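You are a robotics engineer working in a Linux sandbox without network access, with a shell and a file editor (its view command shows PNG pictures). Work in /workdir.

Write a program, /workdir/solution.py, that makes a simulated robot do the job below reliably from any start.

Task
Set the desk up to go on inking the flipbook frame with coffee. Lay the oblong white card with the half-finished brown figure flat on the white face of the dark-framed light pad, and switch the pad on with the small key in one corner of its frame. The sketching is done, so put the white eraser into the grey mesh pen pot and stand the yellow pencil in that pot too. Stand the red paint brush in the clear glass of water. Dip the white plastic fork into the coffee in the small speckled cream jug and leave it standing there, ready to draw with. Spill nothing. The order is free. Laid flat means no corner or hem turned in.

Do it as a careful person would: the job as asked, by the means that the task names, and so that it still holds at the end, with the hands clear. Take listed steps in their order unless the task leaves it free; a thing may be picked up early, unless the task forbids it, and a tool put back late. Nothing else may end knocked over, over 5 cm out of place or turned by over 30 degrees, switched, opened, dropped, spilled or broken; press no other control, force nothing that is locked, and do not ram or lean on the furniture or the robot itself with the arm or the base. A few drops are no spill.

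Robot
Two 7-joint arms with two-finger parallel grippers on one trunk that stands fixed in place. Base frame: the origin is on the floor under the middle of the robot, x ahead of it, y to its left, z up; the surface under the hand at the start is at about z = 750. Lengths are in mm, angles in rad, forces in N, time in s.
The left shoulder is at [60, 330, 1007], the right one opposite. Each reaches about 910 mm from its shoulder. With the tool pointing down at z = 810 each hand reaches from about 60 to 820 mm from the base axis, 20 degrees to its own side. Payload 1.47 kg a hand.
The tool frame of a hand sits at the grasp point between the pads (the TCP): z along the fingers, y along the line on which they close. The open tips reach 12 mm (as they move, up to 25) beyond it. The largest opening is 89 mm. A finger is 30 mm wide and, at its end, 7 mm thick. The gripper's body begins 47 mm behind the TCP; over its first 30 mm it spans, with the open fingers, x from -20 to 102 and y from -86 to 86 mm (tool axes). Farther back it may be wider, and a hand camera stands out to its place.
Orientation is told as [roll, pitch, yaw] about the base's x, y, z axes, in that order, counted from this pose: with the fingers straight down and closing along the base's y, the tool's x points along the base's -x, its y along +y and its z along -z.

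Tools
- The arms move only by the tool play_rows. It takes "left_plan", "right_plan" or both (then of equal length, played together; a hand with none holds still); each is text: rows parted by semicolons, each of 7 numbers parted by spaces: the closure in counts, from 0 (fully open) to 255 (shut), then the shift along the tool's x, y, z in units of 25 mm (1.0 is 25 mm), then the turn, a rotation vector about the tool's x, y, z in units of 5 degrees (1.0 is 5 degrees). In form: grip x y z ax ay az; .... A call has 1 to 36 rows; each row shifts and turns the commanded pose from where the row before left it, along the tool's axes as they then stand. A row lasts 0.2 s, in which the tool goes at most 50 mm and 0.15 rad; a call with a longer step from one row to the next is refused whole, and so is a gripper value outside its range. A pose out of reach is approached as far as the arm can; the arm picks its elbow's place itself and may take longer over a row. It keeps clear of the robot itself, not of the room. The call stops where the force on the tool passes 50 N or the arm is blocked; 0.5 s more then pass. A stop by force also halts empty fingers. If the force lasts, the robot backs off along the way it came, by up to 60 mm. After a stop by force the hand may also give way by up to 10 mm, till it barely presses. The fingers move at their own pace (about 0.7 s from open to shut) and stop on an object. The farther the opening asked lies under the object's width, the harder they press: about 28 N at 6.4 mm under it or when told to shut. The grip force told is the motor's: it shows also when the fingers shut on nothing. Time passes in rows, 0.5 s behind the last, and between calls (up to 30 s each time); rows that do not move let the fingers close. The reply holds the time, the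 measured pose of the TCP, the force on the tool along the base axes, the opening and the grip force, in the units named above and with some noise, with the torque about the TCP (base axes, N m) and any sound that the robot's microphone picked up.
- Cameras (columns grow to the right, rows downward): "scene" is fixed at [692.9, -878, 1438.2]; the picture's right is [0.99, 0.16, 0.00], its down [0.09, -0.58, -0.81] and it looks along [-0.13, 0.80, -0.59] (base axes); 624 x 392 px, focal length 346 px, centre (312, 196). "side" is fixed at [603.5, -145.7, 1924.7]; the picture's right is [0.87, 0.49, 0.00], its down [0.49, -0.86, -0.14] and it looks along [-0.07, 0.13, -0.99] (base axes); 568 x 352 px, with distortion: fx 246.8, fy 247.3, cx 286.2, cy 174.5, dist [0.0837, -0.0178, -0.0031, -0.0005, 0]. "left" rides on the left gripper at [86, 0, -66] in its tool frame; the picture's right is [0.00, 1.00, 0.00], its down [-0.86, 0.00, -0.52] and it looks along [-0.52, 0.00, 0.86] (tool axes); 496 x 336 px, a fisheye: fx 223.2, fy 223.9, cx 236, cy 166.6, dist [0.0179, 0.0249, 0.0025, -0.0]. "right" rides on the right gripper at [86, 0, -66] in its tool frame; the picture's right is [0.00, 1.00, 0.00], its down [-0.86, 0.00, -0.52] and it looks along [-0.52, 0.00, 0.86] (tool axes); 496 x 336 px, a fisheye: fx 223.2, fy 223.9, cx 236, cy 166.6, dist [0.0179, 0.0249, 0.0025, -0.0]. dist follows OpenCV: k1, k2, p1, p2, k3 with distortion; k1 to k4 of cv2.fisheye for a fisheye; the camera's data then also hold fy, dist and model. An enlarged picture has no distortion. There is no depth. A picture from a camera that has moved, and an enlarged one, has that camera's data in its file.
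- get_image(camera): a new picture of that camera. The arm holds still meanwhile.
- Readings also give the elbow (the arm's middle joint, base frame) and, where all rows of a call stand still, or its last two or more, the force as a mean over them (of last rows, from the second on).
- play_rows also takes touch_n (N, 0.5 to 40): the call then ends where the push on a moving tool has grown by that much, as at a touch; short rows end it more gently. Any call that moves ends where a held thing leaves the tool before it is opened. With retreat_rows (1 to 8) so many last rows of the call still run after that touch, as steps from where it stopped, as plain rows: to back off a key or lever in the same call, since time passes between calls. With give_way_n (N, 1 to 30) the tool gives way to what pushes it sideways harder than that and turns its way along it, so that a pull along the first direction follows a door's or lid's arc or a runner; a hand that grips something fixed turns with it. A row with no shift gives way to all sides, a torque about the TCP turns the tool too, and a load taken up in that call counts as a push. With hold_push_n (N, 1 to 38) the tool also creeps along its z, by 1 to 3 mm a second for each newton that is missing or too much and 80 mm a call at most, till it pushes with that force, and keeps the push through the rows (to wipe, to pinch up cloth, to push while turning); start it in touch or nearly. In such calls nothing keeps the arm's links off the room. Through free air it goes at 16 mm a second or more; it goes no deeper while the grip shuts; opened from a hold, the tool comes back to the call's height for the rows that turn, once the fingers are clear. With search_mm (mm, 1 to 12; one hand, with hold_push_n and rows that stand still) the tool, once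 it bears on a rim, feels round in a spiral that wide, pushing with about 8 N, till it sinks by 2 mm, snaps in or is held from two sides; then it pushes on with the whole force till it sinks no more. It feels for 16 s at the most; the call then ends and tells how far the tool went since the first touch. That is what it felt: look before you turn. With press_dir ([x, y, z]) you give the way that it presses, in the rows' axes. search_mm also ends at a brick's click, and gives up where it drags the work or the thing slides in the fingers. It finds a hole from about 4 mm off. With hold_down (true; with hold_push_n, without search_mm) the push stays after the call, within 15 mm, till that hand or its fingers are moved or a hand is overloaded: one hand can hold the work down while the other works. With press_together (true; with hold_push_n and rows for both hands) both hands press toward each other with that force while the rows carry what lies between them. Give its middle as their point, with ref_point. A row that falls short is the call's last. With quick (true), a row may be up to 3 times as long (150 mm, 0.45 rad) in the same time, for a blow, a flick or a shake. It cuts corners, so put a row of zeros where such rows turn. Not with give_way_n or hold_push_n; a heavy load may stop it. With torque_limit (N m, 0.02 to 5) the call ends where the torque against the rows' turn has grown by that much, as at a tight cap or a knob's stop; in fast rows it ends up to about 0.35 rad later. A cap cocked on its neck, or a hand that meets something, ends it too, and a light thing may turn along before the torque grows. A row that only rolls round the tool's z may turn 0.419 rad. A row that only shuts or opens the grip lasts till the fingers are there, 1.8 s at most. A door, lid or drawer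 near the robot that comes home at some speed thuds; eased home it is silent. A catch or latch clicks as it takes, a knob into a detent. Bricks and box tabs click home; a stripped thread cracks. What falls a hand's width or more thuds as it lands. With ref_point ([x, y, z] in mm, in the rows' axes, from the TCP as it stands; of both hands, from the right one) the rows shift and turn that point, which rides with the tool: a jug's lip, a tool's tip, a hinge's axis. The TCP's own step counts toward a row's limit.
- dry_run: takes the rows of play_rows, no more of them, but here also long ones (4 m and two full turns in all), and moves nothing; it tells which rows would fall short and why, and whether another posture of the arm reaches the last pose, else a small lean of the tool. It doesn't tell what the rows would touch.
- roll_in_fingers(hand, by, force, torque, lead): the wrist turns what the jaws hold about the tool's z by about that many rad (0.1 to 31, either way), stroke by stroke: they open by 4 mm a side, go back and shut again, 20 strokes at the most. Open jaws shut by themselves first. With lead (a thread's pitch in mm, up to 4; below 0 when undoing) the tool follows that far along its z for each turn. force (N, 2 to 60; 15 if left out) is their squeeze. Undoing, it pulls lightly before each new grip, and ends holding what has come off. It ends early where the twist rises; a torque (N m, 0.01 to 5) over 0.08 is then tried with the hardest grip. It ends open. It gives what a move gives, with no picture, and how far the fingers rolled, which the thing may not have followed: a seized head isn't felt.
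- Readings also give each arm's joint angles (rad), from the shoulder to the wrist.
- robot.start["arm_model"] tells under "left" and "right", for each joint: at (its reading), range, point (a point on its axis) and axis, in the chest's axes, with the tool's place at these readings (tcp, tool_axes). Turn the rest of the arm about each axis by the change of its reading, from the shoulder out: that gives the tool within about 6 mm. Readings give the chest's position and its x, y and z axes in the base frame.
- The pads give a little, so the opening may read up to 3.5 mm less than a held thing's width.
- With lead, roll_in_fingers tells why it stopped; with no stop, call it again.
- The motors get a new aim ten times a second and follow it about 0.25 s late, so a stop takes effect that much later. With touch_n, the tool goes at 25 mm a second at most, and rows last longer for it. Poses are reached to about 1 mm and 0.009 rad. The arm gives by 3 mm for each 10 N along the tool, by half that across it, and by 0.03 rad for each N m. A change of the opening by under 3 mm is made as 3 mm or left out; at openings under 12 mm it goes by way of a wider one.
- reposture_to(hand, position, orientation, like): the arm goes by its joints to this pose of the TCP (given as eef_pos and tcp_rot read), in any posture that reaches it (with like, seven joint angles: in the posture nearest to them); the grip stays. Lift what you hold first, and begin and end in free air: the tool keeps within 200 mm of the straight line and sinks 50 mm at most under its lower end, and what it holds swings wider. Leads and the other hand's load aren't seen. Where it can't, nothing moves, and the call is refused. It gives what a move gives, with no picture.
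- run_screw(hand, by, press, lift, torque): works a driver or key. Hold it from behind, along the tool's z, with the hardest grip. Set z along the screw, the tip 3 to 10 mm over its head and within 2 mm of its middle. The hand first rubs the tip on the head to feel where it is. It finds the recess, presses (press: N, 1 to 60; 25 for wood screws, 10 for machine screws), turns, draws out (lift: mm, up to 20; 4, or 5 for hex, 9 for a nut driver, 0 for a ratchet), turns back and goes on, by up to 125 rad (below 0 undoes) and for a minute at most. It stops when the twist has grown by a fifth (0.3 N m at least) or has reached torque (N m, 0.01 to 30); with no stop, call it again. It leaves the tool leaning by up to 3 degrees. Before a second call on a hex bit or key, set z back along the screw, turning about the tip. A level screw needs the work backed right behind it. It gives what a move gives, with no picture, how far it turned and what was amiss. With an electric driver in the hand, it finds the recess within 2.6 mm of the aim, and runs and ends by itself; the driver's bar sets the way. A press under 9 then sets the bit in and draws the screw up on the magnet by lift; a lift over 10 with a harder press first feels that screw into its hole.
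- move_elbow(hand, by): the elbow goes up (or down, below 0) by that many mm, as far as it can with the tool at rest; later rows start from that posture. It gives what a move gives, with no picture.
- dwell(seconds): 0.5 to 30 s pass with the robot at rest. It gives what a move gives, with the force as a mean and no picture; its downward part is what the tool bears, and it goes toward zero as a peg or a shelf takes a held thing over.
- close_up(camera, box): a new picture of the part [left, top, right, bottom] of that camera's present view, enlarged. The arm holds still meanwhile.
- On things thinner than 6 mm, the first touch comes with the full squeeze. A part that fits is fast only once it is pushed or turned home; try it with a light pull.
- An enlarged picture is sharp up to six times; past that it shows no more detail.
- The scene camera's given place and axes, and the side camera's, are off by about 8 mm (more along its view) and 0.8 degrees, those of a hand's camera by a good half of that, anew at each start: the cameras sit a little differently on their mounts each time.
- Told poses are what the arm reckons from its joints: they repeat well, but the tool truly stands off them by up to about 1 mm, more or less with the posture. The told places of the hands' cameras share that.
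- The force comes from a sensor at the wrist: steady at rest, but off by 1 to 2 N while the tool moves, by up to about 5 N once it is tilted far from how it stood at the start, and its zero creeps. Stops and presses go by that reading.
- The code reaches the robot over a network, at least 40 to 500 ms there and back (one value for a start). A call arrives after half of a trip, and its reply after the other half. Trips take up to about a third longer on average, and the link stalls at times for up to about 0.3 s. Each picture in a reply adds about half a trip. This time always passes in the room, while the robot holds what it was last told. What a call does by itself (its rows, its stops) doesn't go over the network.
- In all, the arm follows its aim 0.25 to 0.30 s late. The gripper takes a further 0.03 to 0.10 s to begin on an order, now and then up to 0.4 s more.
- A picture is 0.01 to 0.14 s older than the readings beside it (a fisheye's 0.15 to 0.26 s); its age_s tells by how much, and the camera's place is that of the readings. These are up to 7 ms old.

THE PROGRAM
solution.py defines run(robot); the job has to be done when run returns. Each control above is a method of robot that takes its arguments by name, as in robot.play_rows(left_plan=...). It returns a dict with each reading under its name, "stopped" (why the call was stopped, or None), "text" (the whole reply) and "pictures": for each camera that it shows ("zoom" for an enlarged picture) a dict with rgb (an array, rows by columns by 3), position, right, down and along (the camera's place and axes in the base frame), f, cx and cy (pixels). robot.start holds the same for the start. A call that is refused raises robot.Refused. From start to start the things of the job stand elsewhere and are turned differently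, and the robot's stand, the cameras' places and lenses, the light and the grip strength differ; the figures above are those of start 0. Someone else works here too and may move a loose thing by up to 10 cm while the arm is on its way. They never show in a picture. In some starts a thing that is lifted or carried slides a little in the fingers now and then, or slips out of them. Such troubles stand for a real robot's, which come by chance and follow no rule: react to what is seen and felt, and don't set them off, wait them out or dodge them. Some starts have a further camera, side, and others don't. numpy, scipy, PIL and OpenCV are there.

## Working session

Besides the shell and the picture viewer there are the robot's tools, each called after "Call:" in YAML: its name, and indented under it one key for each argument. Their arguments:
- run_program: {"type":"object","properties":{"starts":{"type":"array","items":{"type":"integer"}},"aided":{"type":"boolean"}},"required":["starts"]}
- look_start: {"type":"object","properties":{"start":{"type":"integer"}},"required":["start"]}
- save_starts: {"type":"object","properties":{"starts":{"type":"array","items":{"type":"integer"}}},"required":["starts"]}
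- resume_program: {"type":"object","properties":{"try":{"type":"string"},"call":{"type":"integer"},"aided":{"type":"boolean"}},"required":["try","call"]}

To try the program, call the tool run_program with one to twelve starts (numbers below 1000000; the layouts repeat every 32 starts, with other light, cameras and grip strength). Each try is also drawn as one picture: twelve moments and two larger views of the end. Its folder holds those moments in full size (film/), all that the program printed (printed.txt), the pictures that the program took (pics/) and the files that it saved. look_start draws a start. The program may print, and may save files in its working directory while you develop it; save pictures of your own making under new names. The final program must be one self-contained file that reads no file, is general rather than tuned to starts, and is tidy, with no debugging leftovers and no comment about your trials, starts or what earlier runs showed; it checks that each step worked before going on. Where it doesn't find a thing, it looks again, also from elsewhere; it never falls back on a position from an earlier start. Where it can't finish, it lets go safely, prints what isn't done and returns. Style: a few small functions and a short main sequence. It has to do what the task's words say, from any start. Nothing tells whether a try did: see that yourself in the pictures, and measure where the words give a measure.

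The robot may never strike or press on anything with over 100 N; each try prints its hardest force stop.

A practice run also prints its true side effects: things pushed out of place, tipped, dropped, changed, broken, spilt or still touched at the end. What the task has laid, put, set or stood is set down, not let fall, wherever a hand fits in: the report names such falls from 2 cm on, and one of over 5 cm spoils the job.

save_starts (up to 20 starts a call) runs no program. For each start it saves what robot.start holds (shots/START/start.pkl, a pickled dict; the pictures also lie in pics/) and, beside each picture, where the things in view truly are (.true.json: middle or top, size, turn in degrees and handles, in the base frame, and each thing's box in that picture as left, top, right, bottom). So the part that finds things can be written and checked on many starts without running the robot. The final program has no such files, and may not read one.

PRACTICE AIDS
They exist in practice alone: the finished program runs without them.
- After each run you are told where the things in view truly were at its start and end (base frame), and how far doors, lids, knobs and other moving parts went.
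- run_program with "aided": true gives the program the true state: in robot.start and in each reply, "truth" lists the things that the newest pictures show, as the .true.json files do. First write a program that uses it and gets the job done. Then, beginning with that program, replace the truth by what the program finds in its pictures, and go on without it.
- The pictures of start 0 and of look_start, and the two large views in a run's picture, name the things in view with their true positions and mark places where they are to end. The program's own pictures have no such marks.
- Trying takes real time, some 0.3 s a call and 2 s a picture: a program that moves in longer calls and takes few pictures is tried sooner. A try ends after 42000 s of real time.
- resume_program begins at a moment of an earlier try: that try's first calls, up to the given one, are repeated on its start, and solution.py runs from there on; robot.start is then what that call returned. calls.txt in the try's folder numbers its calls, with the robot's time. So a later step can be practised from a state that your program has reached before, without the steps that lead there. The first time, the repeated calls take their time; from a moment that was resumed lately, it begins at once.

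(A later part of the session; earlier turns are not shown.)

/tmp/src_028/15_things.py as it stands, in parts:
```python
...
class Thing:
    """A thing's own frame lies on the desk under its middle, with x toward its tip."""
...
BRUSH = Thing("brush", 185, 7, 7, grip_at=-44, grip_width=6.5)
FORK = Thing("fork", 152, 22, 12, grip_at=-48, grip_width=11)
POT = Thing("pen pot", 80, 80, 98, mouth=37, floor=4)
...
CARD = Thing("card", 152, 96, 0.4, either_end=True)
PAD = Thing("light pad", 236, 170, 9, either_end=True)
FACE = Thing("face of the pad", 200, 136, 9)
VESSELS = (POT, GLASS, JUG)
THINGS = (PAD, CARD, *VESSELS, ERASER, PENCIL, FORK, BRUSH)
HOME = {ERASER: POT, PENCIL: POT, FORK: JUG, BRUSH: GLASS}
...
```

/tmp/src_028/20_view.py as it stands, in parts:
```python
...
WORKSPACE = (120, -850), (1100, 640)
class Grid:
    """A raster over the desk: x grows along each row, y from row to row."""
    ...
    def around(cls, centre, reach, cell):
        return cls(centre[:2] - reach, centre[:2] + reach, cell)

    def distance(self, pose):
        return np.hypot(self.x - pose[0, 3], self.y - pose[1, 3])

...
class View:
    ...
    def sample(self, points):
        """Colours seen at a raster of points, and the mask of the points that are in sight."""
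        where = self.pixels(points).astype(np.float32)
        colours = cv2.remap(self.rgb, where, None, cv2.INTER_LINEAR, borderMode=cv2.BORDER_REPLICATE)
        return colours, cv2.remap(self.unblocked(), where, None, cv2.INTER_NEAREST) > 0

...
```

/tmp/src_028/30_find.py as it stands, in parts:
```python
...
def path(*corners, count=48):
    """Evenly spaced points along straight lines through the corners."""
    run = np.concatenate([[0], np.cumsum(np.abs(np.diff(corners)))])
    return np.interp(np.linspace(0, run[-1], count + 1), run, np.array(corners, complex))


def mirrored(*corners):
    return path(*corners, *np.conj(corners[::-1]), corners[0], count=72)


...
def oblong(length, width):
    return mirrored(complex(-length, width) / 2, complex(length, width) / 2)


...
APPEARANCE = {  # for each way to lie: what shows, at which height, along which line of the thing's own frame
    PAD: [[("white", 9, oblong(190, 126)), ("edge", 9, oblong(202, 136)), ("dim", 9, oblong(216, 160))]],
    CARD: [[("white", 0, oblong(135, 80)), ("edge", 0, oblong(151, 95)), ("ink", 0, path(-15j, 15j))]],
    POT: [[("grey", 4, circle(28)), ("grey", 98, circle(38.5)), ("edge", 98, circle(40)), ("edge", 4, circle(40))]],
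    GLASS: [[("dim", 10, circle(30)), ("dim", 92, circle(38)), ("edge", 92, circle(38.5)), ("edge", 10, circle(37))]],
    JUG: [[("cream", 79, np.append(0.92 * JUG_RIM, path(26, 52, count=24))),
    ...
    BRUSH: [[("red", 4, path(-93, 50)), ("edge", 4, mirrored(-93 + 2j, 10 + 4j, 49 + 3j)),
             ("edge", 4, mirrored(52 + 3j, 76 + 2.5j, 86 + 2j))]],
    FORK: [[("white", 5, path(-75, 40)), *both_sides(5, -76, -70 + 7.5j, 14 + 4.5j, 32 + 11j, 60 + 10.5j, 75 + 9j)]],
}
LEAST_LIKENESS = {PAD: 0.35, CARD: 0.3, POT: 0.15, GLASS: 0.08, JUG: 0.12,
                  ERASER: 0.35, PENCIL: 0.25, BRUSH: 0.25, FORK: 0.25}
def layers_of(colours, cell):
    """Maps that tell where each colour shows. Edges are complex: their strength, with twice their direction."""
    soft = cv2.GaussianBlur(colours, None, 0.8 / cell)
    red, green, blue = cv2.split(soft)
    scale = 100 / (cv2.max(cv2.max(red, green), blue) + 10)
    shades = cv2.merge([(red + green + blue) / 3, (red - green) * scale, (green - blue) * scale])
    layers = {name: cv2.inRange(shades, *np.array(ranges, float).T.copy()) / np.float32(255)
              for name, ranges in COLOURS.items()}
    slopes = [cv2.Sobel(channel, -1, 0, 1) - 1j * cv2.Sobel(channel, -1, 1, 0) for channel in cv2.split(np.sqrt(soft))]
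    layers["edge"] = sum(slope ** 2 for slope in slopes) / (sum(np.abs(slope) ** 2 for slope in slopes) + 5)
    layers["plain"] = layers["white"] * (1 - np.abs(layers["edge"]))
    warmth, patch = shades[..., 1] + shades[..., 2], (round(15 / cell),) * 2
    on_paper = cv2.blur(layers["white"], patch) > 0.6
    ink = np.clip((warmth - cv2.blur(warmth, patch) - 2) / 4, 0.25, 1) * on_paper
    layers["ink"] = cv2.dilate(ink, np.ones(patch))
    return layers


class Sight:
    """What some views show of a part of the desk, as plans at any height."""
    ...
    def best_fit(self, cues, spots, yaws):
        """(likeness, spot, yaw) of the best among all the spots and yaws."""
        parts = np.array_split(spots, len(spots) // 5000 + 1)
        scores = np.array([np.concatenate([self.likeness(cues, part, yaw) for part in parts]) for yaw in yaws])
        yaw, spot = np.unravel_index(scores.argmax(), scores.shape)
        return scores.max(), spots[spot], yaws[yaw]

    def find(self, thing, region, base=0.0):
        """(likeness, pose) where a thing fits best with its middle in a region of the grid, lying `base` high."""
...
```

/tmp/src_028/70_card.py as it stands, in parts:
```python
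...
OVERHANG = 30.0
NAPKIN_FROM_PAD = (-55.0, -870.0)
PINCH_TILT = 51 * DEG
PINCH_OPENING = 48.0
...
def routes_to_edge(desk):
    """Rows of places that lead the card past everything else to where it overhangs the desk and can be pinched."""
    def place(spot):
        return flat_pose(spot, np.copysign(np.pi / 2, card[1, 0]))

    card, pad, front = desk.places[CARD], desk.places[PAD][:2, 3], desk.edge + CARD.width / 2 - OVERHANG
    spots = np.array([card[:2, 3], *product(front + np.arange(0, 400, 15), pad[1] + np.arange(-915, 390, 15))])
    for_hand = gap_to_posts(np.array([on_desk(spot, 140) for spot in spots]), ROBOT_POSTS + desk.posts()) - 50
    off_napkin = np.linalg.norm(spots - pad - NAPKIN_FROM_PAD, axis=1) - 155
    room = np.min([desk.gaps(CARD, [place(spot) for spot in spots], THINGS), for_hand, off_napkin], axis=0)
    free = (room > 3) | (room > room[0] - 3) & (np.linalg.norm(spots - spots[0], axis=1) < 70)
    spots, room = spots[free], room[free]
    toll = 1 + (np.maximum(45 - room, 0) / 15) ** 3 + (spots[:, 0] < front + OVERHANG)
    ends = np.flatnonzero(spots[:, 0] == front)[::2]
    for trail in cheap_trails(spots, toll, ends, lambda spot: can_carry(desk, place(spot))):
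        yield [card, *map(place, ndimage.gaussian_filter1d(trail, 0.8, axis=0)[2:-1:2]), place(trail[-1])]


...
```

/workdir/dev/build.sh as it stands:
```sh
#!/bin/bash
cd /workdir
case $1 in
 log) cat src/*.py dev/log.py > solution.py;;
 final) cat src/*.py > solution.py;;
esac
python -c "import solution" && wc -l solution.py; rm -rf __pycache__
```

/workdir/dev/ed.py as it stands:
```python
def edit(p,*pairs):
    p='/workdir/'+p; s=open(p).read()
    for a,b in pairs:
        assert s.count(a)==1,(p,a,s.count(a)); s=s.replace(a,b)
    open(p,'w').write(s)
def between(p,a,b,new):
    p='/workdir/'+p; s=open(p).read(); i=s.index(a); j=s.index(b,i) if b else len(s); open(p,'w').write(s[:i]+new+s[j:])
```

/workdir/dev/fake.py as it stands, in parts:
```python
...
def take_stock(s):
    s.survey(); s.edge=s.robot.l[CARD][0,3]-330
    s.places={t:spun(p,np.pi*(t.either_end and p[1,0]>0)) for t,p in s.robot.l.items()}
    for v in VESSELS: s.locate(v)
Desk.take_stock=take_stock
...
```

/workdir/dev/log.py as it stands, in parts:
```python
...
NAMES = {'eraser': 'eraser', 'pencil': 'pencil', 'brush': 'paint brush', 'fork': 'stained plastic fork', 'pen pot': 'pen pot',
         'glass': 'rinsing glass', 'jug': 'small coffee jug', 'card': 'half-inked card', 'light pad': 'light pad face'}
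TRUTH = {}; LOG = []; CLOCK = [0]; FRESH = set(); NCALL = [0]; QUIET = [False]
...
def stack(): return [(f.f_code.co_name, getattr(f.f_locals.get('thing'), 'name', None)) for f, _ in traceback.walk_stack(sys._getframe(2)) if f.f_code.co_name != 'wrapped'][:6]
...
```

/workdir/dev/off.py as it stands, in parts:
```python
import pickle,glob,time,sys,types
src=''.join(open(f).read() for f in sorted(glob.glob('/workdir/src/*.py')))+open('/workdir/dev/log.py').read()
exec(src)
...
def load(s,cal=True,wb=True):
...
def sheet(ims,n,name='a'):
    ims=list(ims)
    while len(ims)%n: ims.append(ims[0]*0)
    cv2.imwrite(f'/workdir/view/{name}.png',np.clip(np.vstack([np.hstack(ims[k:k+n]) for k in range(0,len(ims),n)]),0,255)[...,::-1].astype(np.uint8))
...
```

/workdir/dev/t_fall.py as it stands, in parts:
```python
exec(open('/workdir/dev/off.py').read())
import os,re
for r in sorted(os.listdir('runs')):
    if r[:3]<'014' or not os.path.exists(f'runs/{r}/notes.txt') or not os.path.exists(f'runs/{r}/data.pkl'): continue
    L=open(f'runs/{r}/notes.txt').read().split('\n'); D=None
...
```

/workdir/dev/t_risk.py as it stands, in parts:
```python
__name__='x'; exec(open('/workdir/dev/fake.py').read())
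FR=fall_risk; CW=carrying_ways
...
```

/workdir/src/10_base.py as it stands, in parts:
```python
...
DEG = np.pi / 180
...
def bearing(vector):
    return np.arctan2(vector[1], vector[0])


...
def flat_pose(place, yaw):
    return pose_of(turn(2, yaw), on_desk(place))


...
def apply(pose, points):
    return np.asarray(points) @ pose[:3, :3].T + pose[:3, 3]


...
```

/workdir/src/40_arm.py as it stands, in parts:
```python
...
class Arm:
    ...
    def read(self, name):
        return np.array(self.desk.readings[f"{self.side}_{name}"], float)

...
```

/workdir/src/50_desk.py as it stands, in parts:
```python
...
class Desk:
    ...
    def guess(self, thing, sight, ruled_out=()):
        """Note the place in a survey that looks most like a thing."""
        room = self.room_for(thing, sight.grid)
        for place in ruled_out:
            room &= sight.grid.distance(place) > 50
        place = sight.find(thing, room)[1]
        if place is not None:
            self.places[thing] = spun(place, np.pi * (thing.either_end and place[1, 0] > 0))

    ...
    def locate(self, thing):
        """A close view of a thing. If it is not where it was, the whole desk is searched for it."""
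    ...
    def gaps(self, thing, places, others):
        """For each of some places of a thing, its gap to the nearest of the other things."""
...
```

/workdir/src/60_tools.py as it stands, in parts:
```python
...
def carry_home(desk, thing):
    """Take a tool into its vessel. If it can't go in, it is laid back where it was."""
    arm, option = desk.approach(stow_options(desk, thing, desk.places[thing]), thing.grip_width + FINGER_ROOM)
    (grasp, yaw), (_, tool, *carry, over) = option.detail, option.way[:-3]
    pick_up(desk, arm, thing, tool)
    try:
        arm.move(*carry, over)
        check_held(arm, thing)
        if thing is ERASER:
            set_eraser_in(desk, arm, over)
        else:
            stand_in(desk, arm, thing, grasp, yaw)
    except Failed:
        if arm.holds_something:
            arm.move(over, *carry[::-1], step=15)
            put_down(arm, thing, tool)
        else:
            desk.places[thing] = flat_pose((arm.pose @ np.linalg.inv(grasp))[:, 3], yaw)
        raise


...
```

```bash
cd /workdir && python - <<'E'
exec(open('/workdir/dev/ed.py').read())
edit('src/60_tools.py',("option.way[:-3]","option.way[:6]"))
E
dev/build.sh final; grep -n -i -E "brush|glass" runs/030_start64/notes.txt | cut -c1-170 | head -40; cat dev/v2.py
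```

```text
1491 solution.py
4:[38s c30 #9] find glass take_stock 0.26 [ 525.6 -449.    -3. ] 
9:[38s c30 #9] find brush take_stock 0.72 [ 692.4 -471.6 -177. ] 
11:[81s c38 #11] find glass locate 0.36 [ 525.2 -450.4  177.4] 
87:[375s c215 #35] find glass locate 0.35 [ 525.8 -447.8    3.3] 
88:[375s c215 #35] is_home brush False
89:[379s c218 #36] find brush locate 0.78 [ 690.4 -473.  -177.2] 
90:[383s c220 #36] PLAN ('bring_within_reach', 'brush') right tilt 5.0 pen 0.48 [-0.3  0.7  0.   1.5  0.   0.9 -0.3]
91:[385s c222 #37] find brush confirm 0.44 [ 687.6 -472.     2.8] 
92:[385s c222 #37] FAILED stow the brush is no longer where it was
94:[392s c226 #38] find glass locate 0.39 [ 526.8 -448.2    2.2] 
95:[392s c226 #38] is_home brush False
96:[395s c229 #39] find brush locate 0.77 [ 690.4 -472.6 -177.2] 
97:[400s c231 #39] PLAN ('bring_within_reach', 'brush') right tilt 5.0 pen 0.48 [-0.2  0.7  0.   1.5  0.   0.9 -0.3]
98:[401s c233 #40] find brush confirm 0.7 [ 690.8 -472.2 -177.2] 
103:[432s c252 #41] find glass locate 0.34 [ 525.4 -447.2    2.2] 
104:[432s c252 #41] is_home brush False
105:[436s c255 #42] find brush locate 0.51 [ 652.6 -515.6  116.4] 
106:[442s c257 #42] PLAN ('carry_home', 'brush') right tilt 14.0 pen 2.9 [-0.5  0.9  0.2  1.  -0.   1.4 -2.4]
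107:[443s c259 #43] find brush confirm 0.59 [ 655.6 -520.   -63.9] 
108:[443s c259 #43] FAILED stow the brush is no longer where it was
110:[455s c265 #44] find glass locate 0.35 [ 526.  -451.    -2.9] 
111:[455s c265 #44] is_home brush False
112:[459s c268 #45] find brush locate 0.51 [ 652.6 -515.6  116.4] 
113:[465s c270 #45] PLAN ('carry_home', 'brush') right tilt 14.0 pen 2.86 [-0.5  1.   0.2  1.   0.   1.4 -2.4]
114:[466s c272 #46] find brush confirm 0.56 [ 655.6 -520.2  -63.9] 
118:[484s c285 #47] find glass confirm 0.0 [ 483.6 -574.8 -178.5] 
121:[496s c290 #48] find glass confirm 0.05 [ 525.2 -449.    -2.3] 
123:[508s c299 #49] find glass locate 0.27 [ 526.2 -447.4 -176.5] 
124:[508s c299 #49] is_home brush True
191:[891s c461 #79] find glass locate 0.27 [ 526.4 -447.8   -5.2] 
192:[891s c461 #79] is_home brush False
193:[898s c466 #80] find brush locate 0.0 False 
194:[936s c494 #88] find brush locate 0.05 [ 575.4 -507.   -63.4] 
195:[946s c499 #89] find brush locate 0.25 [ 508.  -475.  -103.7] 
196:[983s c525 #97] find brush locate 0.03 [ 555.4 -467.4  -63.4] 
197:[988s c528 #98] find brush locate 0.45 [ 520.4 -506.   -92.5] 
198:[988s c528 #98] FAILED stow the brush was not found
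import pickle,sys,cv2,numpy as np
D=pickle.load(open(f'/workdir/runs/{sys.argv[1]}/data.pkl','rb'))
idx=[int(a) for a in sys.argv[3:]] or range(len(D)); S=int(sys.argv[2]); n=max(1,min(len(idx),2000//S))
ims=[]
for i in idx:
    p=D[i]['pic']['rgb']; im=np.zeros((S,S,3),np.uint8); h=p.shape[0]*S//p.shape[1]
    im[:h]=cv2.resize(p,(S,h),interpolation=cv2.INTER_AREA)[:S]; cv2.putText(im,str(i),(2,14),0,.5,(0,255,0)); ims.append(im)
while len(ims)%n: ims.append(ims[0]*0)
cv2.imwrite('/workdir/view/a.png',np.vstack([np.hstack(ims[k:k+n]) for k in range(0,len(ims),n)])[...,::-1])
```

```bash
cd /workdir && cat > dev/t_brush.py <<'E'
exec(open('/workdir/dev/off.py').read())
import os
# rectified strips of the brush in every view that looked for it, bristles expected on the right
S=[]
for r in sorted(os.listdir('runs')):
    if r[:3]<'014' or not os.path.exists(f'runs/{r}/data.pkl') or not os.path.exists(f'runs/{r}/notes.txt'): continue
    D,A=load(r)
    for i,d in enumerate(D):
        tags=[t for t in d['tag'][:2] if t[0] in('locate','confirm') and t[1]=='brush']
        if not tags or 'survey' in [t[0] for t in d['tag']] or 'brush' in d['stowed'] or 'brush' not in d['places']: continue
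        last=d['places']['brush']; g=Grid.around(last[:,3],170,1.0); s=Sight([d['view']],g); sc,p=s.find(BRUSH,g.distance(last)<60)
        if p is None or sc<.1: continue
        S.append(dict(run=r,i=i,kind=tags[0][0],view=d['view'],place=p,score=sc))
pickle.dump(S,open('/tmp/brush.pkl','wb')); print(len(S))
E
python dev/t_brush.py && cat > /tmp/vb.py <<'E'
exec(open('/workdir/dev/off.py').read())
S=pickle.load(open('/tmp/brush.pkl','rb')); ims=[]
x,y=np.meshgrid(np.arange(-110,110,.55),np.arange(-12,12,.55))
for k,s in enumerate(S):
    c=s['view'].sample(apply(s['place'],np.stack([x,y,0*x+4],-1)))[0]*1.5; cv2.putText(c,f"{k} {s['run'][9:]}{s['kind'][0]} {s['score']:.2f}",(0,10),0,.4,(0,255,0)); ims.append(c)
sheet(ims,5)
E
python /tmp/vb.py
```

```text
134
```

View /workdir/view/a.png

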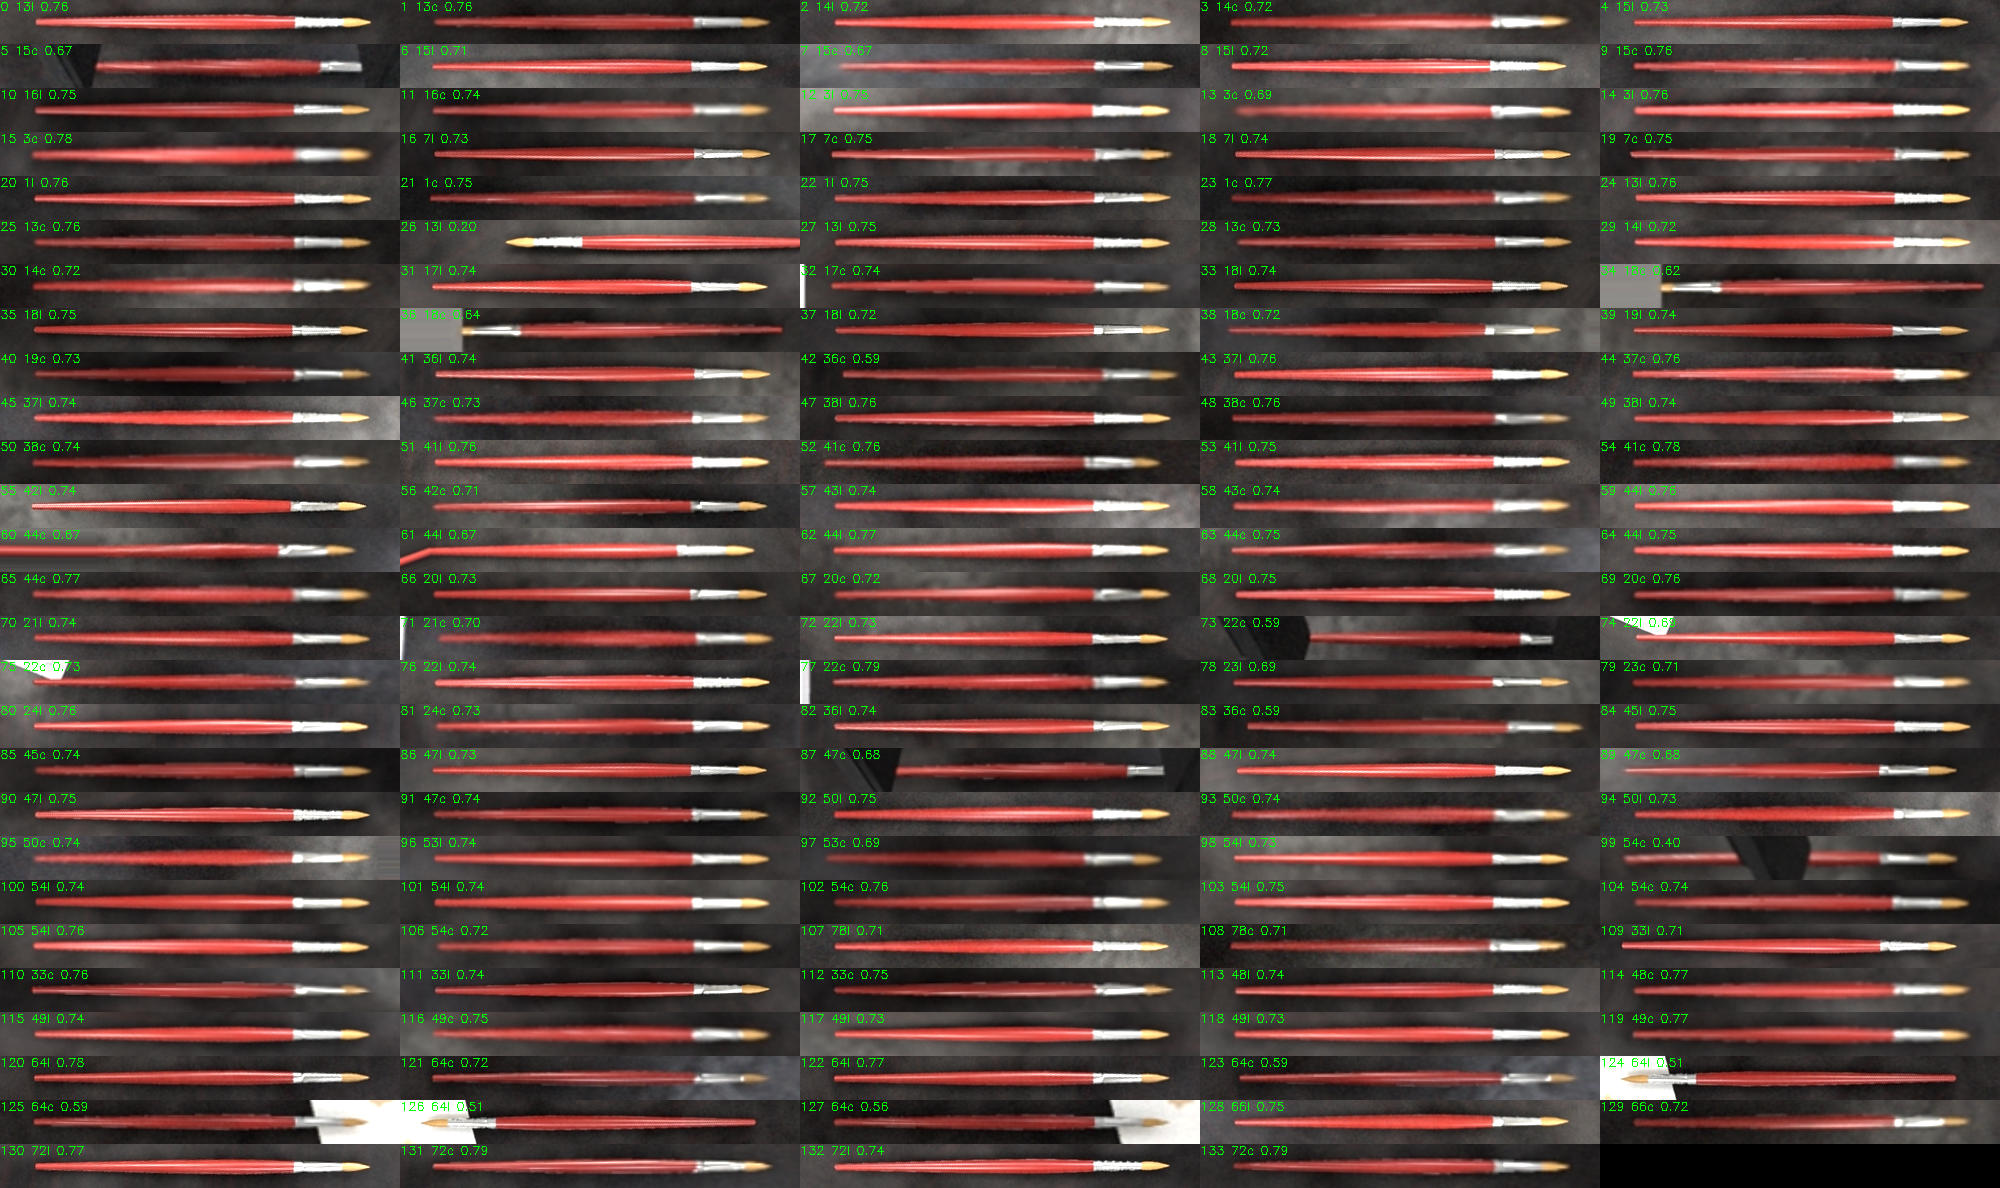

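```bash
cd /workdir && python - <<'E'
exec(open('/workdir/dev/ed.py').read())
edit('src/30_find.py',
("""             ("edge", 4, mirrored(52 + 3j, 76 + 2.5j, 86 + 2j))]],""","""             ("not red", 4, path(56, 84)), ("edge", 4, mirrored(52 + 3j, 76 + 2.5j, 86 + 2j))]],"""),
("""    layers["plain"] =""","""    layers["not red"] = 1 - cv2.dilate(layers["red"], None)
    layers["plain"] ="""),
("""    POT: [[("grey", 4""","""    NAPKIN: [[("white", 0, oblong(114, 114)), *[("edge", 0, path(65 - 65j, 65 + 65j) * 1j ** n) for n in range(4)]]],
    POT: [[("grey", 4"""))
edit('src/15_things.py',
("""VESSELS = (POT""","""NAPKIN = Thing("napkin", 130, 130, 1)
VESSELS = (POT"""),
("THINGS = (PAD, CARD, *VESSELS","THINGS = (PAD, CARD, NAPKIN, *VESSELS"))
edit('src/70_card.py',
("NAPKIN_FROM_PAD = (-55.0, -870.0)\n",""),
("""    off_napkin = np.linalg.norm(spots - pad - NAPKIN_FROM_PAD, axis=1) - 155
    room = np.min([desk.gaps(CARD, [place(spot) for spot in spots], THINGS), for_hand, off_napkin], axis=0)
""","""    room = np.minimum(desk.gaps(CARD, [place(spot) for spot in spots], THINGS), for_hand)
"""))
edit('dev/log.py',("'light pad': 'light pad face'}","'light pad': 'light pad face', 'napkin': 'no napkin'}"))
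edit('dev/fake.py',("    for v in VESSELS: s.locate(v)","    s.places[NAPKIN]=flat_pose(s.places[PAD][:2,3]+(-55,-870),12*DEG)\n    for v in VESSELS: s.locate(v)"))
E
cat > dev/t_dir.py <<'E'
exec(open('/workdir/dev/off.py').read())
import os
def rev(s,t,p,base):
    cues=[(n,h+base,l) for n,h,l in APPEARANCE[t][0]]; yaw=bearing(p[:,0]); c=complex(*p[:2,3])
    spots=c+np.add.outer(np.arange(-50,51,2.),1j*np.arange(-4,4.1,.8)).ravel()*np.exp(1j*yaw)
    return s.best_fit(cues,spots,yaw+np.pi+np.arange(-5,6)*.01)[0]
out={BRUSH:[],FORK:[]}; nap=[]
for r in sorted(os.listdir('runs')):
    if r[:3]<'014' or not os.path.exists(f'runs/{r}/data.pkl') or not os.path.exists(f'runs/{r}/notes.txt'): continue
    D,A=load(r)
    sv=[d['view'] for d in D if 'survey' in [t[0] for t in d['tag']]][:8]
    if len(sv)==8 and 'light pad' in D[-1]['places']:
        s=Sight(sv,Grid(*WORKSPACE,2.0)); room=(s.grid.x>D[-1]['edge'])&(s.grid.x<D[-1]['edge']+720); sc,p=s.find(NAPKIN,room); sc2,p2=s.find(NAPKIN,room&(s.grid.distance(p)>60))
        nap.append((round(float(sc),2),round(float(sc2),2),r,round(np.linalg.norm((p-D[-1]['places']['light pad'])[:2,3]-(-55,-870)))))
    for i,d in enumerate(D):
        for t in out:
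            tags=[x for x in d['tag'][:2] if x[0] in('locate','confirm') and x[1]==t.name]
            if not tags or 'survey' in [x[0] for x in d['tag']] or t.name in d['stowed'] or t.name not in d['places']: continue
            last=d['places'][t.name]; g=Grid.around(last[:,3],230,1.0); s=Sight([d['view']],g); sc,p=s.find(t,g.distance(last)<130)
            if p is not None: out[t].append((round(float(rev(s,t,p,0)/sc),2),round(float(sc),2),r[:3]+'/'+r[9:],i,tags[0][0][0]))
for t,L in out.items(): print(t.name,len(L),'worst reversed/forward',sorted(L)[-7:],'\n lowest',sorted(L,key=lambda x:x[1])[:9])
print('napkin',len(nap),sorted(nap)[:6],'best other',max(n[1] for n in nap),'worst offset',max(n[3] for n in nap))
E
python dev/t_dir.py
```

```text
brush 134 worst reversed/forward [(0.3, 0.73, '030/49', 49, 'l'), (0.31, 0.49, '030/64', 45, 'l'), (0.4, 0.25, '026/22', 37, 'c'), (0.5, 0.39, '014/15', 26, 'c'), (0.62, 0.25, '017/18', 32, 'c'), (0.65, 0.33, '027/47', 28, 'c'), (0.69, 0.26, '017/18', 29, 'c')] 
 lowest [(0.62, 0.25, '017/18', 32, 'c'), (0.4, 0.25, '026/22', 37, 'c'), (0.69, 0.26, '017/18', 29, 'c'), (0.65, 0.33, '027/47', 28, 'c'), (0.5, 0.39, '014/15', 26, 'c'), (0.27, 0.4, '027/54', 37, 'c'), (0.31, 0.49, '030/64', 45, 'l'), (0.26, 0.51, '030/64', 42, 'l'), (0.24, 0.56, '030/64', 46, 'c')]
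fork 101 worst reversed/forward [(0.49, 0.77, '027/78', 27, 'l'), (0.49, 0.94, '027/53', 22, 'c'), (0.49, 0.96, '014/3', 68, 'l'), (0.5, 0.93, '026/20', 33, 'l'), (0.51, 0.78, '014/14', 25, 'l'), (0.53, 0.67, '027/54', 22, 'c'), (0.72, 0.78, '026/20', 31, 'c')] 
 lowest [(0.45, 0.58, '030/72', 52, 'c'), (0.53, 0.67, '027/54', 22, 'c'), (0.43, 0.67, '030/72', 51, 'l'), (0.47, 0.68, '026/22', 21, 'l'), (0.49, 0.68, '026/22', 22, 'c'), (0.45, 0.69, '027/54', 21, 'l'), (0.49, 0.74, '030/66', 51, 'l'), (0.39, 0.74, '030/66', 52, 'c'), (0.47, 0.75, '027/78', 28, 'c')]
napkin 37 [(0.68, 0.0, '026_start24', 3), (0.76, 0.0, '026_start36', 2), (0.76, 0.0, '027_start53', 2), (0.77, 0.0, '014_start7', 6), (0.78, 0.0, '025_start36', 1), (0.78, 0.01, '026_start21', 1)] best other 0.01 worst offset 6
```

```bash
cd /workdir && python - <<'E'
exec(open('/workdir/dev/ed.py').read())
edit('src/30_find.py',("CARD: 0.3, POT","CARD: 0.3, NAPKIN: 0.35, POT"))
edit('src/50_desk.py',("""        place = sight.find(thing, room)[1]
        if place is not None:
""","""        likeness, place = sight.find(thing, room)
        if likeness > 0.1 * LEAST_LIKENESS[thing]:
"""))
E
(OMP_NUM_THREADS=1 python dev/fake.py 0,1,2,8,13,14 > /tmp/fk_a.txt 2>&1 & OMP_NUM_THREADS=1 python dev/fake.py 12,15,18,22,31 > /tmp/fk_b.txt 2>&1 & wait); cut -c1-170 /tmp/fk_a.txt /tmp/fk_b.txt; dev/build.sh log
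```

```text
0 [660. -20.] calls 161 rad 71 cpu 25 ['bring brush x1']
1 [660. -20.] calls 147 rad 81 cpu 29 ['bring brush x1']
2 [660.2 -70.5] calls 156 rad 84 cpu 25 ['bring eraser x1', 'bring fork x1']
8 [660. -70.] calls 161 rad 87 cpu 22 ['bring brush x1']
13 [610. -20.] calls 180 rad 97 cpu 19 ['lift_ pen pot x1', 'bring fork x1']
14 [510.  30.] calls 147 rad 79 cpu 19 []
12 [560. -20.] calls 151 rad 76 cpu 30 ['bring brush x1']
15 [610.5 -20.5] calls 154 rad 80 cpu 21 ['bring brush x2', 'rake_ brush x1']
18 [660. -70.] calls 168 rad 88 cpu 19 ['bring brush x1']
22 [510. -70.] calls 188 rad 104 cpu 39 ['bring brush x2', 'rake_ brush x1']
31 [510.  30.] calls 182 rad 106 cpu 35 ['bring brush x1']
1551 solution.py
```

Call:
run_program:
  starts: [96,65,98,104,80,81]

```text
start 96: the program ran to its end; ended at 583 s after 363 calls; force stops 0; side effects: none; picture: runs/031_start96/film.png
truly, at the start (base frame, mm): half-inked card middle [660.0, -20.0, 750.0], its own corners [[612.0, 56.0, 750.0], [612.0, -96.0, 750.0], [708.0, -96.0, 750.0], [708.0, 56.0, 750.0]], 100% lying open; light pad face top [725.0, 220.0, 759.0], turned -90.0 degrees; eraser middle [389.0, -54.0, 755.0], turned -15.0 degrees; pen pot middle [577.0, 370.0, 799.0], turned -101.0 degrees; pencil middle [398.0, 59.0, 754.0], turned -48.0 degrees; paint brush middle [690.0, -473.0, 753.0], turned 3.0 degrees; rinsing glass middle [525.0, -449.0, 796.0], turned 51.0 degrees; stained plastic fork middle [612.0, -108.0, 756.0], turned -54.0 degrees; small coffee jug middle [790.0, -223.0, 790.0], turned -104.0 degrees
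truly, at the end (base frame, mm): half-inked card middle [730.0, 222.0, 759.0], its own corners [[682.0, 297.0, 759.0], [683.0, 145.0, 759.0], [779.0, 146.0, 759.0], [778.0, 298.0, 759.0]], 100% lying open; light pad face top [725.0, 220.0, 759.0], turned -90.0 degrees; light pad power key middle [803.0, 117.0, 759.0], slid to -0.0 (shut 0.0, open 2.0); eraser middle [570.0, 364.0, 759.0], turned 52.0 degrees; pen pot middle [575.0, 371.0, 799.0], turned -102.0 degrees; pencil middle [578.0, 355.0, 825.0], turned -64.0 degrees; paint brush middle [523.0, -423.0, 835.0], turned 91.0 degrees; rinsing glass middle [525.0, -449.0, 796.0], turned 51.0 degrees; stained plastic fork middle [810.0, -219.0, 822.0], turned -31.0 degrees; small coffee jug middle [790.0, -223.0, 790.0], turned -104.0 degrees
truly, parts that move: lens flap turns from 0 (shut) to 150 (open) degrees: 0 at the start, 0 to 0 on the way, 0 at the end; camera power dial turns from 0 (shut) to 60 (open) degrees: 0 at the start, 0 to 0 on the way, 0 at the end; camera carriage slides from -160 (shut) to 40 (open) mm: -0.1 at the start, -0.1 to -0.1 on the way, -0.1 at the end; light pad power key slides from 0 (shut) to 2 (open) mm: -0 at the start, -0 to 1 on the way, -0 at the end; key lamp switch turns from -8 (shut) to 8 (open) degrees: 8 at the start, 8 to 8 on the way, 8 at the end; green clip tab turns from 0 (shut) to 32 (open) degrees: -0 at the start, -0 to -0 on the way, -0 at the end; desk fan speed dial turns from 0 (shut) to 120 (open) degrees: 0 at the start, 0 to 0 on the way, 0 at the end; dial turns from 0 (shut) to 355 (open) degrees: 0 at the start, 0 to 0 on the way, 0 at the end
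Setback: the brush is not in the fingers
Setback: stopped in row 7 (left hand): the held thing left the tool; the commanded pose is now the measured one

start 65: the program ran to its end; ended at 550 s after 337 calls; force stops 0; side effects: none; picture: runs/031_start65/film.png
truly, at the start (base frame, mm): half-inked card middle [660.0, -20.0, 750.0], its own corners [[612.0, 56.0, 750.0], [612.0, -96.0, 750.0], [708.0, -96.0, 750.0], [708.0, 56.0, 750.0]], 100% lying open; light pad face top [725.0, 220.0, 759.0], turned -90.0 degrees; eraser middle [449.0, 130.0, 755.0], turned -168.0 degrees; pen pot middle [437.0, 309.0, 799.0], turned 127.0 degrees; pencil middle [486.0, -38.0, 754.0], turned 140.0 degrees; paint brush middle [751.0, -455.0, 753.0], turned -82.0 degrees; rinsing glass middle [609.0, -430.0, 796.0], turned -177.0 degrees; stained plastic fork middle [437.0, -206.0, 756.0], turned -143.0 degrees; small coffee jug middle [676.0, -260.0, 790.0], turned 108.0 degrees
truly, at the end (base frame, mm): half-inked card middle [725.0, 217.0, 759.0], its own corners [[676.0, 293.0, 759.0], [678.0, 140.0, 759.0], [774.0, 142.0, 759.0], [772.0, 294.0, 759.0]], 100% lying open; light pad face top [725.0, 220.0, 759.0], turned -90.0 degrees; light pad power key middle [803.0, 117.0, 759.0], slid to -0.0 (shut 0.0, open 2.0); eraser middle [445.0, 311.0, 759.0], turned -158.0 degrees; pen pot middle [436.0, 307.0, 799.0], turned 128.0 degrees; pencil middle [453.0, 305.0, 828.0], turned 180.0 degrees; paint brush middle [607.0, -456.0, 834.0], turned -94.0 degrees; rinsing glass middle [609.0, -430.0, 796.0], turned -177.0 degrees; stained plastic fork middle [690.0, -294.0, 821.0], turned -59.0 degrees; small coffee jug middle [676.0, -260.0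, 790.0], turned 108.0 degrees
truly, parts that move: light pad power key slides from 0 (shut) to 2 (open) mm: -0 at the start, -0 to 1 on the way, -0 at the end; lens flap turns from 0 (shut) to 150 (open) degrees: 0 at the start, 0 to 0 on the way, 0 at the end; shutter button slides from 0 (shut) to 3 (open) mm: -0 at the start, -0 to -0 on the way, -0 at the end; camera power dial turns from 0 (shut) to 60 (open) degrees: 0 at the start, 0 to 0 on the way, 0 at the end; camera carriage slides from -160 (shut) to 40 (open) mm: -0.1 at the start, -0.1 to -0.1 on the way, -0.1 at the end; key lamp switch turns from -8 (shut) to 8 (open) degrees: 8 at the start, 8 to 8 on the way, 8 at the end; green clip tab turns from 0 (shut) to 32 (open) degrees: -0 at the start, -0 to -0 on the way, -0 at the end; desk fan speed dial turns from 0 (shut) to 120 (open) degrees: 0 at the start, 0 to 0 on the way, 0 at the end
Setback: stopped in row 5 (right hand): the held thing left the tool; the commanded pose is now the measured one

start 98: the program ran to its end; ended at 1169 s after 601 calls; force stops 0; side effects: none; picture: runs/031_start98/film.png
truly, at the start (base frame, mm): half-inked card middle [660.0, -70.0, 750.0], its own corners [[611.0, 5.0, 750.0], [613.0, -147.0, 750.0], [709.0, -146.0, 750.0], [708.0, 6.0, 750.0]], 100% lying open; light pad face top [725.0, 170.0, 759.0], turned -90.0 degrees; eraser middle [569.0, 30.0, 755.0], turned 21.0 degrees; pen pot middle [505.0, 118.0, 799.0], turned -152.0 degrees; pencil middle [570.0, -93.0, 754.0], turned -149.0 degrees; paint brush middle [617.0, -552.0, 753.0], turned -134.0 degrees; rinsing glass middle [409.0, -506.0, 796.0], turned -50.0 degrees; stained plastic fork middle [848.0,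 -272.0, 756.0], turned -1.0 degrees; small coffee jug middle [680.0, -410.0, 790.0], turned -98.0 degrees
truly, at the end (base frame, mm): half-inked card middle [528.0, -201.0, 751.0], its own corners [[440.0, -221.0, 750.0], [548.0, -114.0, 751.0], [616.0, -182.0, 750.0], [508.0, -289.0, 750.0]], 100% lying open; light pad face top [725.0, 170.0, 759.0], turned -90.0 degrees; light pad power key middle [803.0, 67.0, 759.0], slid to -0.0 (shut 0.0, open 2.0); eraser middle [494.0, 118.0, 759.0], turned -169.0 degrees; pen pot middle [505.0, 121.0, 799.0], turned -153.0 degrees; pencil middle [496.0, 108.0, 825.0], turned -120.0 degrees; paint brush middle [406.0, -532.0, 835.0], turned -91.0 degrees; rinsing glass middle [409.0, -506.0, 796.0], turned -50.0 degrees; stained plastic fork middle [681.0, -414.0, 822.0], turned -93.0 degrees; small coffee jug middle [680.0, -410.0, 790.0], turned -98.0 degrees
truly, parts that move: lens flap turns from 0 (shut) to 150 (open) degrees: 0 at the start, 0 to 0 on the way, 0 at the end; camera power dial turns from 0 (shut) to 60 (open) degrees: 0 at the start, 0 to 0 on the way, 0 at the end; camera carriage slides from -160 (shut) to 40 (open) mm: -0.1 at the start, -0.1 to -0.1 on the way, -0.1 at the end; light pad power key slides from 0 (shut) to 2 (open) mm: -0 at the start, -0 to 1 on the way, -0 at the end; key lamp switch turns from -8 (shut) to 8 (open) degrees: 8 at the start, 8 to 8 on the way, 8 at the end; green clip tab turns from 0 (shut) to 32 (open) degrees: -0 at the start, -0 to -0 on the way, -0 at the end; desk fan speed dial turns from 0 (shut) to 120 (open) degrees: 0 at the start, 0 to 0 on the way, 0 at the end; dial turns from 0 (shut) to 355 (open) degrees: 0 at the start, 0 to 0 on the way, 0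 at the end
Setback: it found no way there; nothing moved
Setback: it found no way there; nothing moved
Setback: it found no way there; nothing moved
Not done: laying the card on the pad (the card was not found).

start 104: the program ran to its end; ended at 703 s after 337 calls; force stops 0; side effects: none; picture: runs/031_start104/film.png
truly, at the start (base frame, mm): half-inked card middle [660.0, -70.0, 750.0], its own corners [[612.0, 6.0, 750.0], [612.0, -146.0, 750.0], [708.0, -146.0, 750.0], [708.0, 6.0, 750.0]], 100% lying open; light pad face top [725.0, 170.0, 759.0], turned -90.0 degrees; eraser middle [451.0, -49.0, 755.0], turned -102.0 degrees; pen pot middle [400.0, 410.0, 799.0], turned 31.0 degrees; pencil middle [404.0, -177.0, 754.0], turned -175.0 degrees; paint brush middle [757.0, -471.0, 753.0], turned -15.0 degrees; rinsing glass middle [424.0, -617.0, 796.0], turned -44.0 degrees; stained plastic fork middle [600.0, -132.0, 756.0], turned -156.0 degrees; small coffee jug middle [804.0, -184.0, 790.0], turned -88.0 degrees
truly, at the end (base frame, mm): half-inked card middle [730.0, 170.0, 759.0], its own corners [[682.0, 246.0, 759.0], [682.0, 93.0, 759.0], [778.0, 93.0, 759.0], [778.0, 246.0, 759.0]], 100% lying open; light pad face top [725.0, 170.0, 759.0], turned -90.0 degrees; light pad power key middle [803.0, 67.0, 759.0], slid to -0.0 (shut 0.0, open 2.0); eraser middle [407.0, 415.0, 759.0], turned -124.0 degrees; pen pot middle [401.0, 408.0, 799.0], turned 31.0 degrees; pencil middle [413.0, 398.0, 825.0], turned -53.0 degrees; paint brush middle [445.0, -601.0, 834.0], turned 33.0 degrees; rinsing glass middle [424.0, -617.0, 796.0], turned -44.0 degrees; stained plastic fork middle [820.0, -179.0, 822.0],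 turned -31.0 degrees; small coffee jug middle [804.0, -184.0, 790.0], turned -88.0 degrees
truly, parts that move: lens flap turns from 0 (shut) to 150 (open) degrees: 0 at the start, 0 to 0 on the way, 0 at the end; shutter button slides from 0 (shut) to 3 (open) mm: -0 at the start, -0 to -0 on the way, -0 at the end; camera power dial turns from 0 (shut) to 60 (open) degrees: 0 at the start, 0 to 0 on the way, 0 at the end; camera carriage slides from -160 (shut) to 40 (open) mm: -0.1 at the start, -0.1 to -0.1 on the way, -0.1 at the end; light pad power key slides from 0 (shut) to 2 (open) mm: -0 at the start, -0 to 1 on the way, -0 at the end; key lamp switch turns from -8 (shut) to 8 (open) degrees: 8 at the start, 8 to 8 on the way, 8 at the end; green clip tab turns from 0 (shut) to 32 (open) degrees: -0 at the start, -0 to -0 on the way, -0 at the end; dial turns from 0 (shut) to 355 (open) degrees: 0 at the start, 0 to 0 on the way, 0 at the end
Setback: the pencil is no longer where it was

start 80: the program ran to its end; ended at 497 s after 275 calls; force stops 0; side effects: none; picture: runs/031_start80/film.png
truly, at the start (base frame, mm): half-inked card middle [710.0, -20.0, 750.0], its own corners [[662.0, 56.0, 750.0], [662.0, -96.0, 750.0], [758.0, -96.0, 750.0], [758.0, 56.0, 750.0]], 100% lying open; light pad face top [775.0, 220.0, 759.0], turned -90.0 degrees; eraser middle [491.0, -176.0, 755.0], turned 1.0 degrees; pen pot middle [457.0, 300.0, 799.0], turned -50.0 degrees; pencil middle [614.0, -59.0, 754.0], turned 84.0 degrees; paint brush middle [635.0, -180.0, 753.0], turned 162.0 degrees; rinsing glass middle [578.0, -539.0, 796.0], turned -74.0 degrees; stained plastic fork middle [622.0, -251.0, 756.0], turned -174.0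 degrees; small coffee jug middle [809.0, -114.0, 790.0], turned 65.0 degrees
truly, at the end (base frame, mm): half-inked card middle [779.0, 222.0, 759.0], its own corners [[730.0, 298.0, 759.0], [731.0, 145.0, 759.0], [828.0, 146.0, 759.0], [827.0, 298.0, 759.0]], 100% lying open; light pad face top [775.0, 220.0, 759.0], turned -90.0 degrees; light pad power key middle [853.0, 117.0, 759.0], slid to -0.0 (shut 0.0, open 2.0); eraser middle [459.0, 289.0, 759.0], turned 116.0 degrees; pen pot middle [455.0, 299.0, 799.0], turned -50.0 degrees; pencil middle [459.0, 314.0, 825.0], turned 63.0 degrees; paint brush middle [582.0, -513.0, 834.0], turned 81.0 degrees; rinsing glass middle [578.0, -539.0, 796.0], turned -74.0 degrees; stained plastic fork middle [818.0, -138.0, 822.0], turned -34.0 degrees; small coffee jug middle [809.0, -114.0, 790.0], turned 65.0 degrees
truly, parts that move: light pad power key slides from 0 (shut) to 2 (open) mm: -0 at the start, -0 to 0.8 on the way, -0 at the end; lens flap turns from 0 (shut) to 150 (open) degrees: 0 at the start, 0 to 0 on the way, 0 at the end; camera power dial turns from 0 (shut) to 60 (open) degrees: 0 at the start, 0 to 0 on the way, 0 at the end; camera carriage slides from -160 (shut) to 40 (open) mm: -0.1 at the start, -0.1 to -0.1 on the way, -0.1 at the end; key lamp switch turns from -8 (shut) to 8 (open) degrees: 8 at the start, 8 to 8 on the way, 8 at the end; green clip tab turns from 0 (shut) to 32 (open) degrees: -0 at the start, -0 to -0 on the way, -0 at the end

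start 81: the program ran to its end; ended at 456 s after 275 calls; force stops 0; side effects: none; picture: runs/031_start81/film.png
truly, at the start (base frame, mm): half-inked card middle [660.0, -20.0, 750.0], its own corners [[612.0, 56.0, 750.0], [612.0, -96.0, 750.0], [708.0, -96.0, 750.0], [708.0, 56.0, 750.0]], 100% lying open; light pad face top [725.0, 220.0, 759.0], turned -90.0 degrees; eraser middle [600.0, 28.0, 755.0], turned 90.0 degrees; pen pot middle [384.0, 365.0, 799.0], turned -126.0 degrees; pencil middle [562.0, -79.0, 754.0], turned 35.0 degrees; paint brush middle [591.0, -346.0, 753.0], turned 81.0 degrees; rinsing glass middle [602.0, -504.0, 796.0], turned 91.0 degrees; stained plastic fork middle [416.0, -279.0, 756.0], turned -4.0 degrees; small coffee jug middle [779.0, -79.0, 790.0], turned 142.0 degrees
truly, at the end (base frame, mm): half-inked card middle [726.0, 221.0, 759.0], its own corners [[678.0, 297.0, 759.0], [678.0, 145.0, 759.0], [775.0, 145.0, 759.0], [774.0, 297.0, 759.0]], 100% lying open; light pad face top [725.0, 220.0, 759.0], turned -90.0 degrees; light pad power key middle [803.0, 117.0, 759.0], slid to -0.0 (shut 0.0, open 2.0); eraser middle [388.0, 372.0, 759.0], turned 69.0 degrees; pen pot middle [385.0, 363.0, 799.0], turned -127.0 degrees; pencil middle [394.0, 348.0, 828.0], turned 127.0 degrees; paint brush middle [614.0, -481.0, 834.0], turned 60.0 degrees; rinsing glass middle [602.0, -504.0, 796.0], turned 91.0 degrees; stained plastic fork middle [808.0, -100.0, 820.0], turned -26.0 degrees; small coffee jug middle [779.0, -79.0, 790.0], turned 142.0 degrees
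truly, parts that move: light pad power key slides from 0 (shut) to 2 (open) mm: -0 at the start, -0 to 1 on the way, -0 at the end; lens flap turns from 0 (shut) to 150 (open) degrees: 0 at the start, 0 to 0 on the way, 0 at the end; shutter button slides from 0 (shut) to 3 (open) mm: -0 at the start, -0 to -0 on the way, -0 at the end; camera power dial turns from 0 (shut) to 60 (open) degrees: 0 at the start, 0 to 0 on the way, 0 at the end; camera carriage slides from -160 (shut) to 40 (open) mm: -0.1 at the start, -0.1 to -0.1 on the way, -0.1 at the end; key lamp switch turns from -8 (shut) to 8 (open) degrees: 8 at the start, 8 to 8 on the way, 8 at the end; green clip tab turns from 0 (shut) to 32 (open) degrees: -0 at the start, -0 to -0 on the way, -0 at the end; desk fan vanes turns from 0 (shut) to 180 (open) degrees: 0 at the start, 0 to 0 on the way, 0 at the end
```

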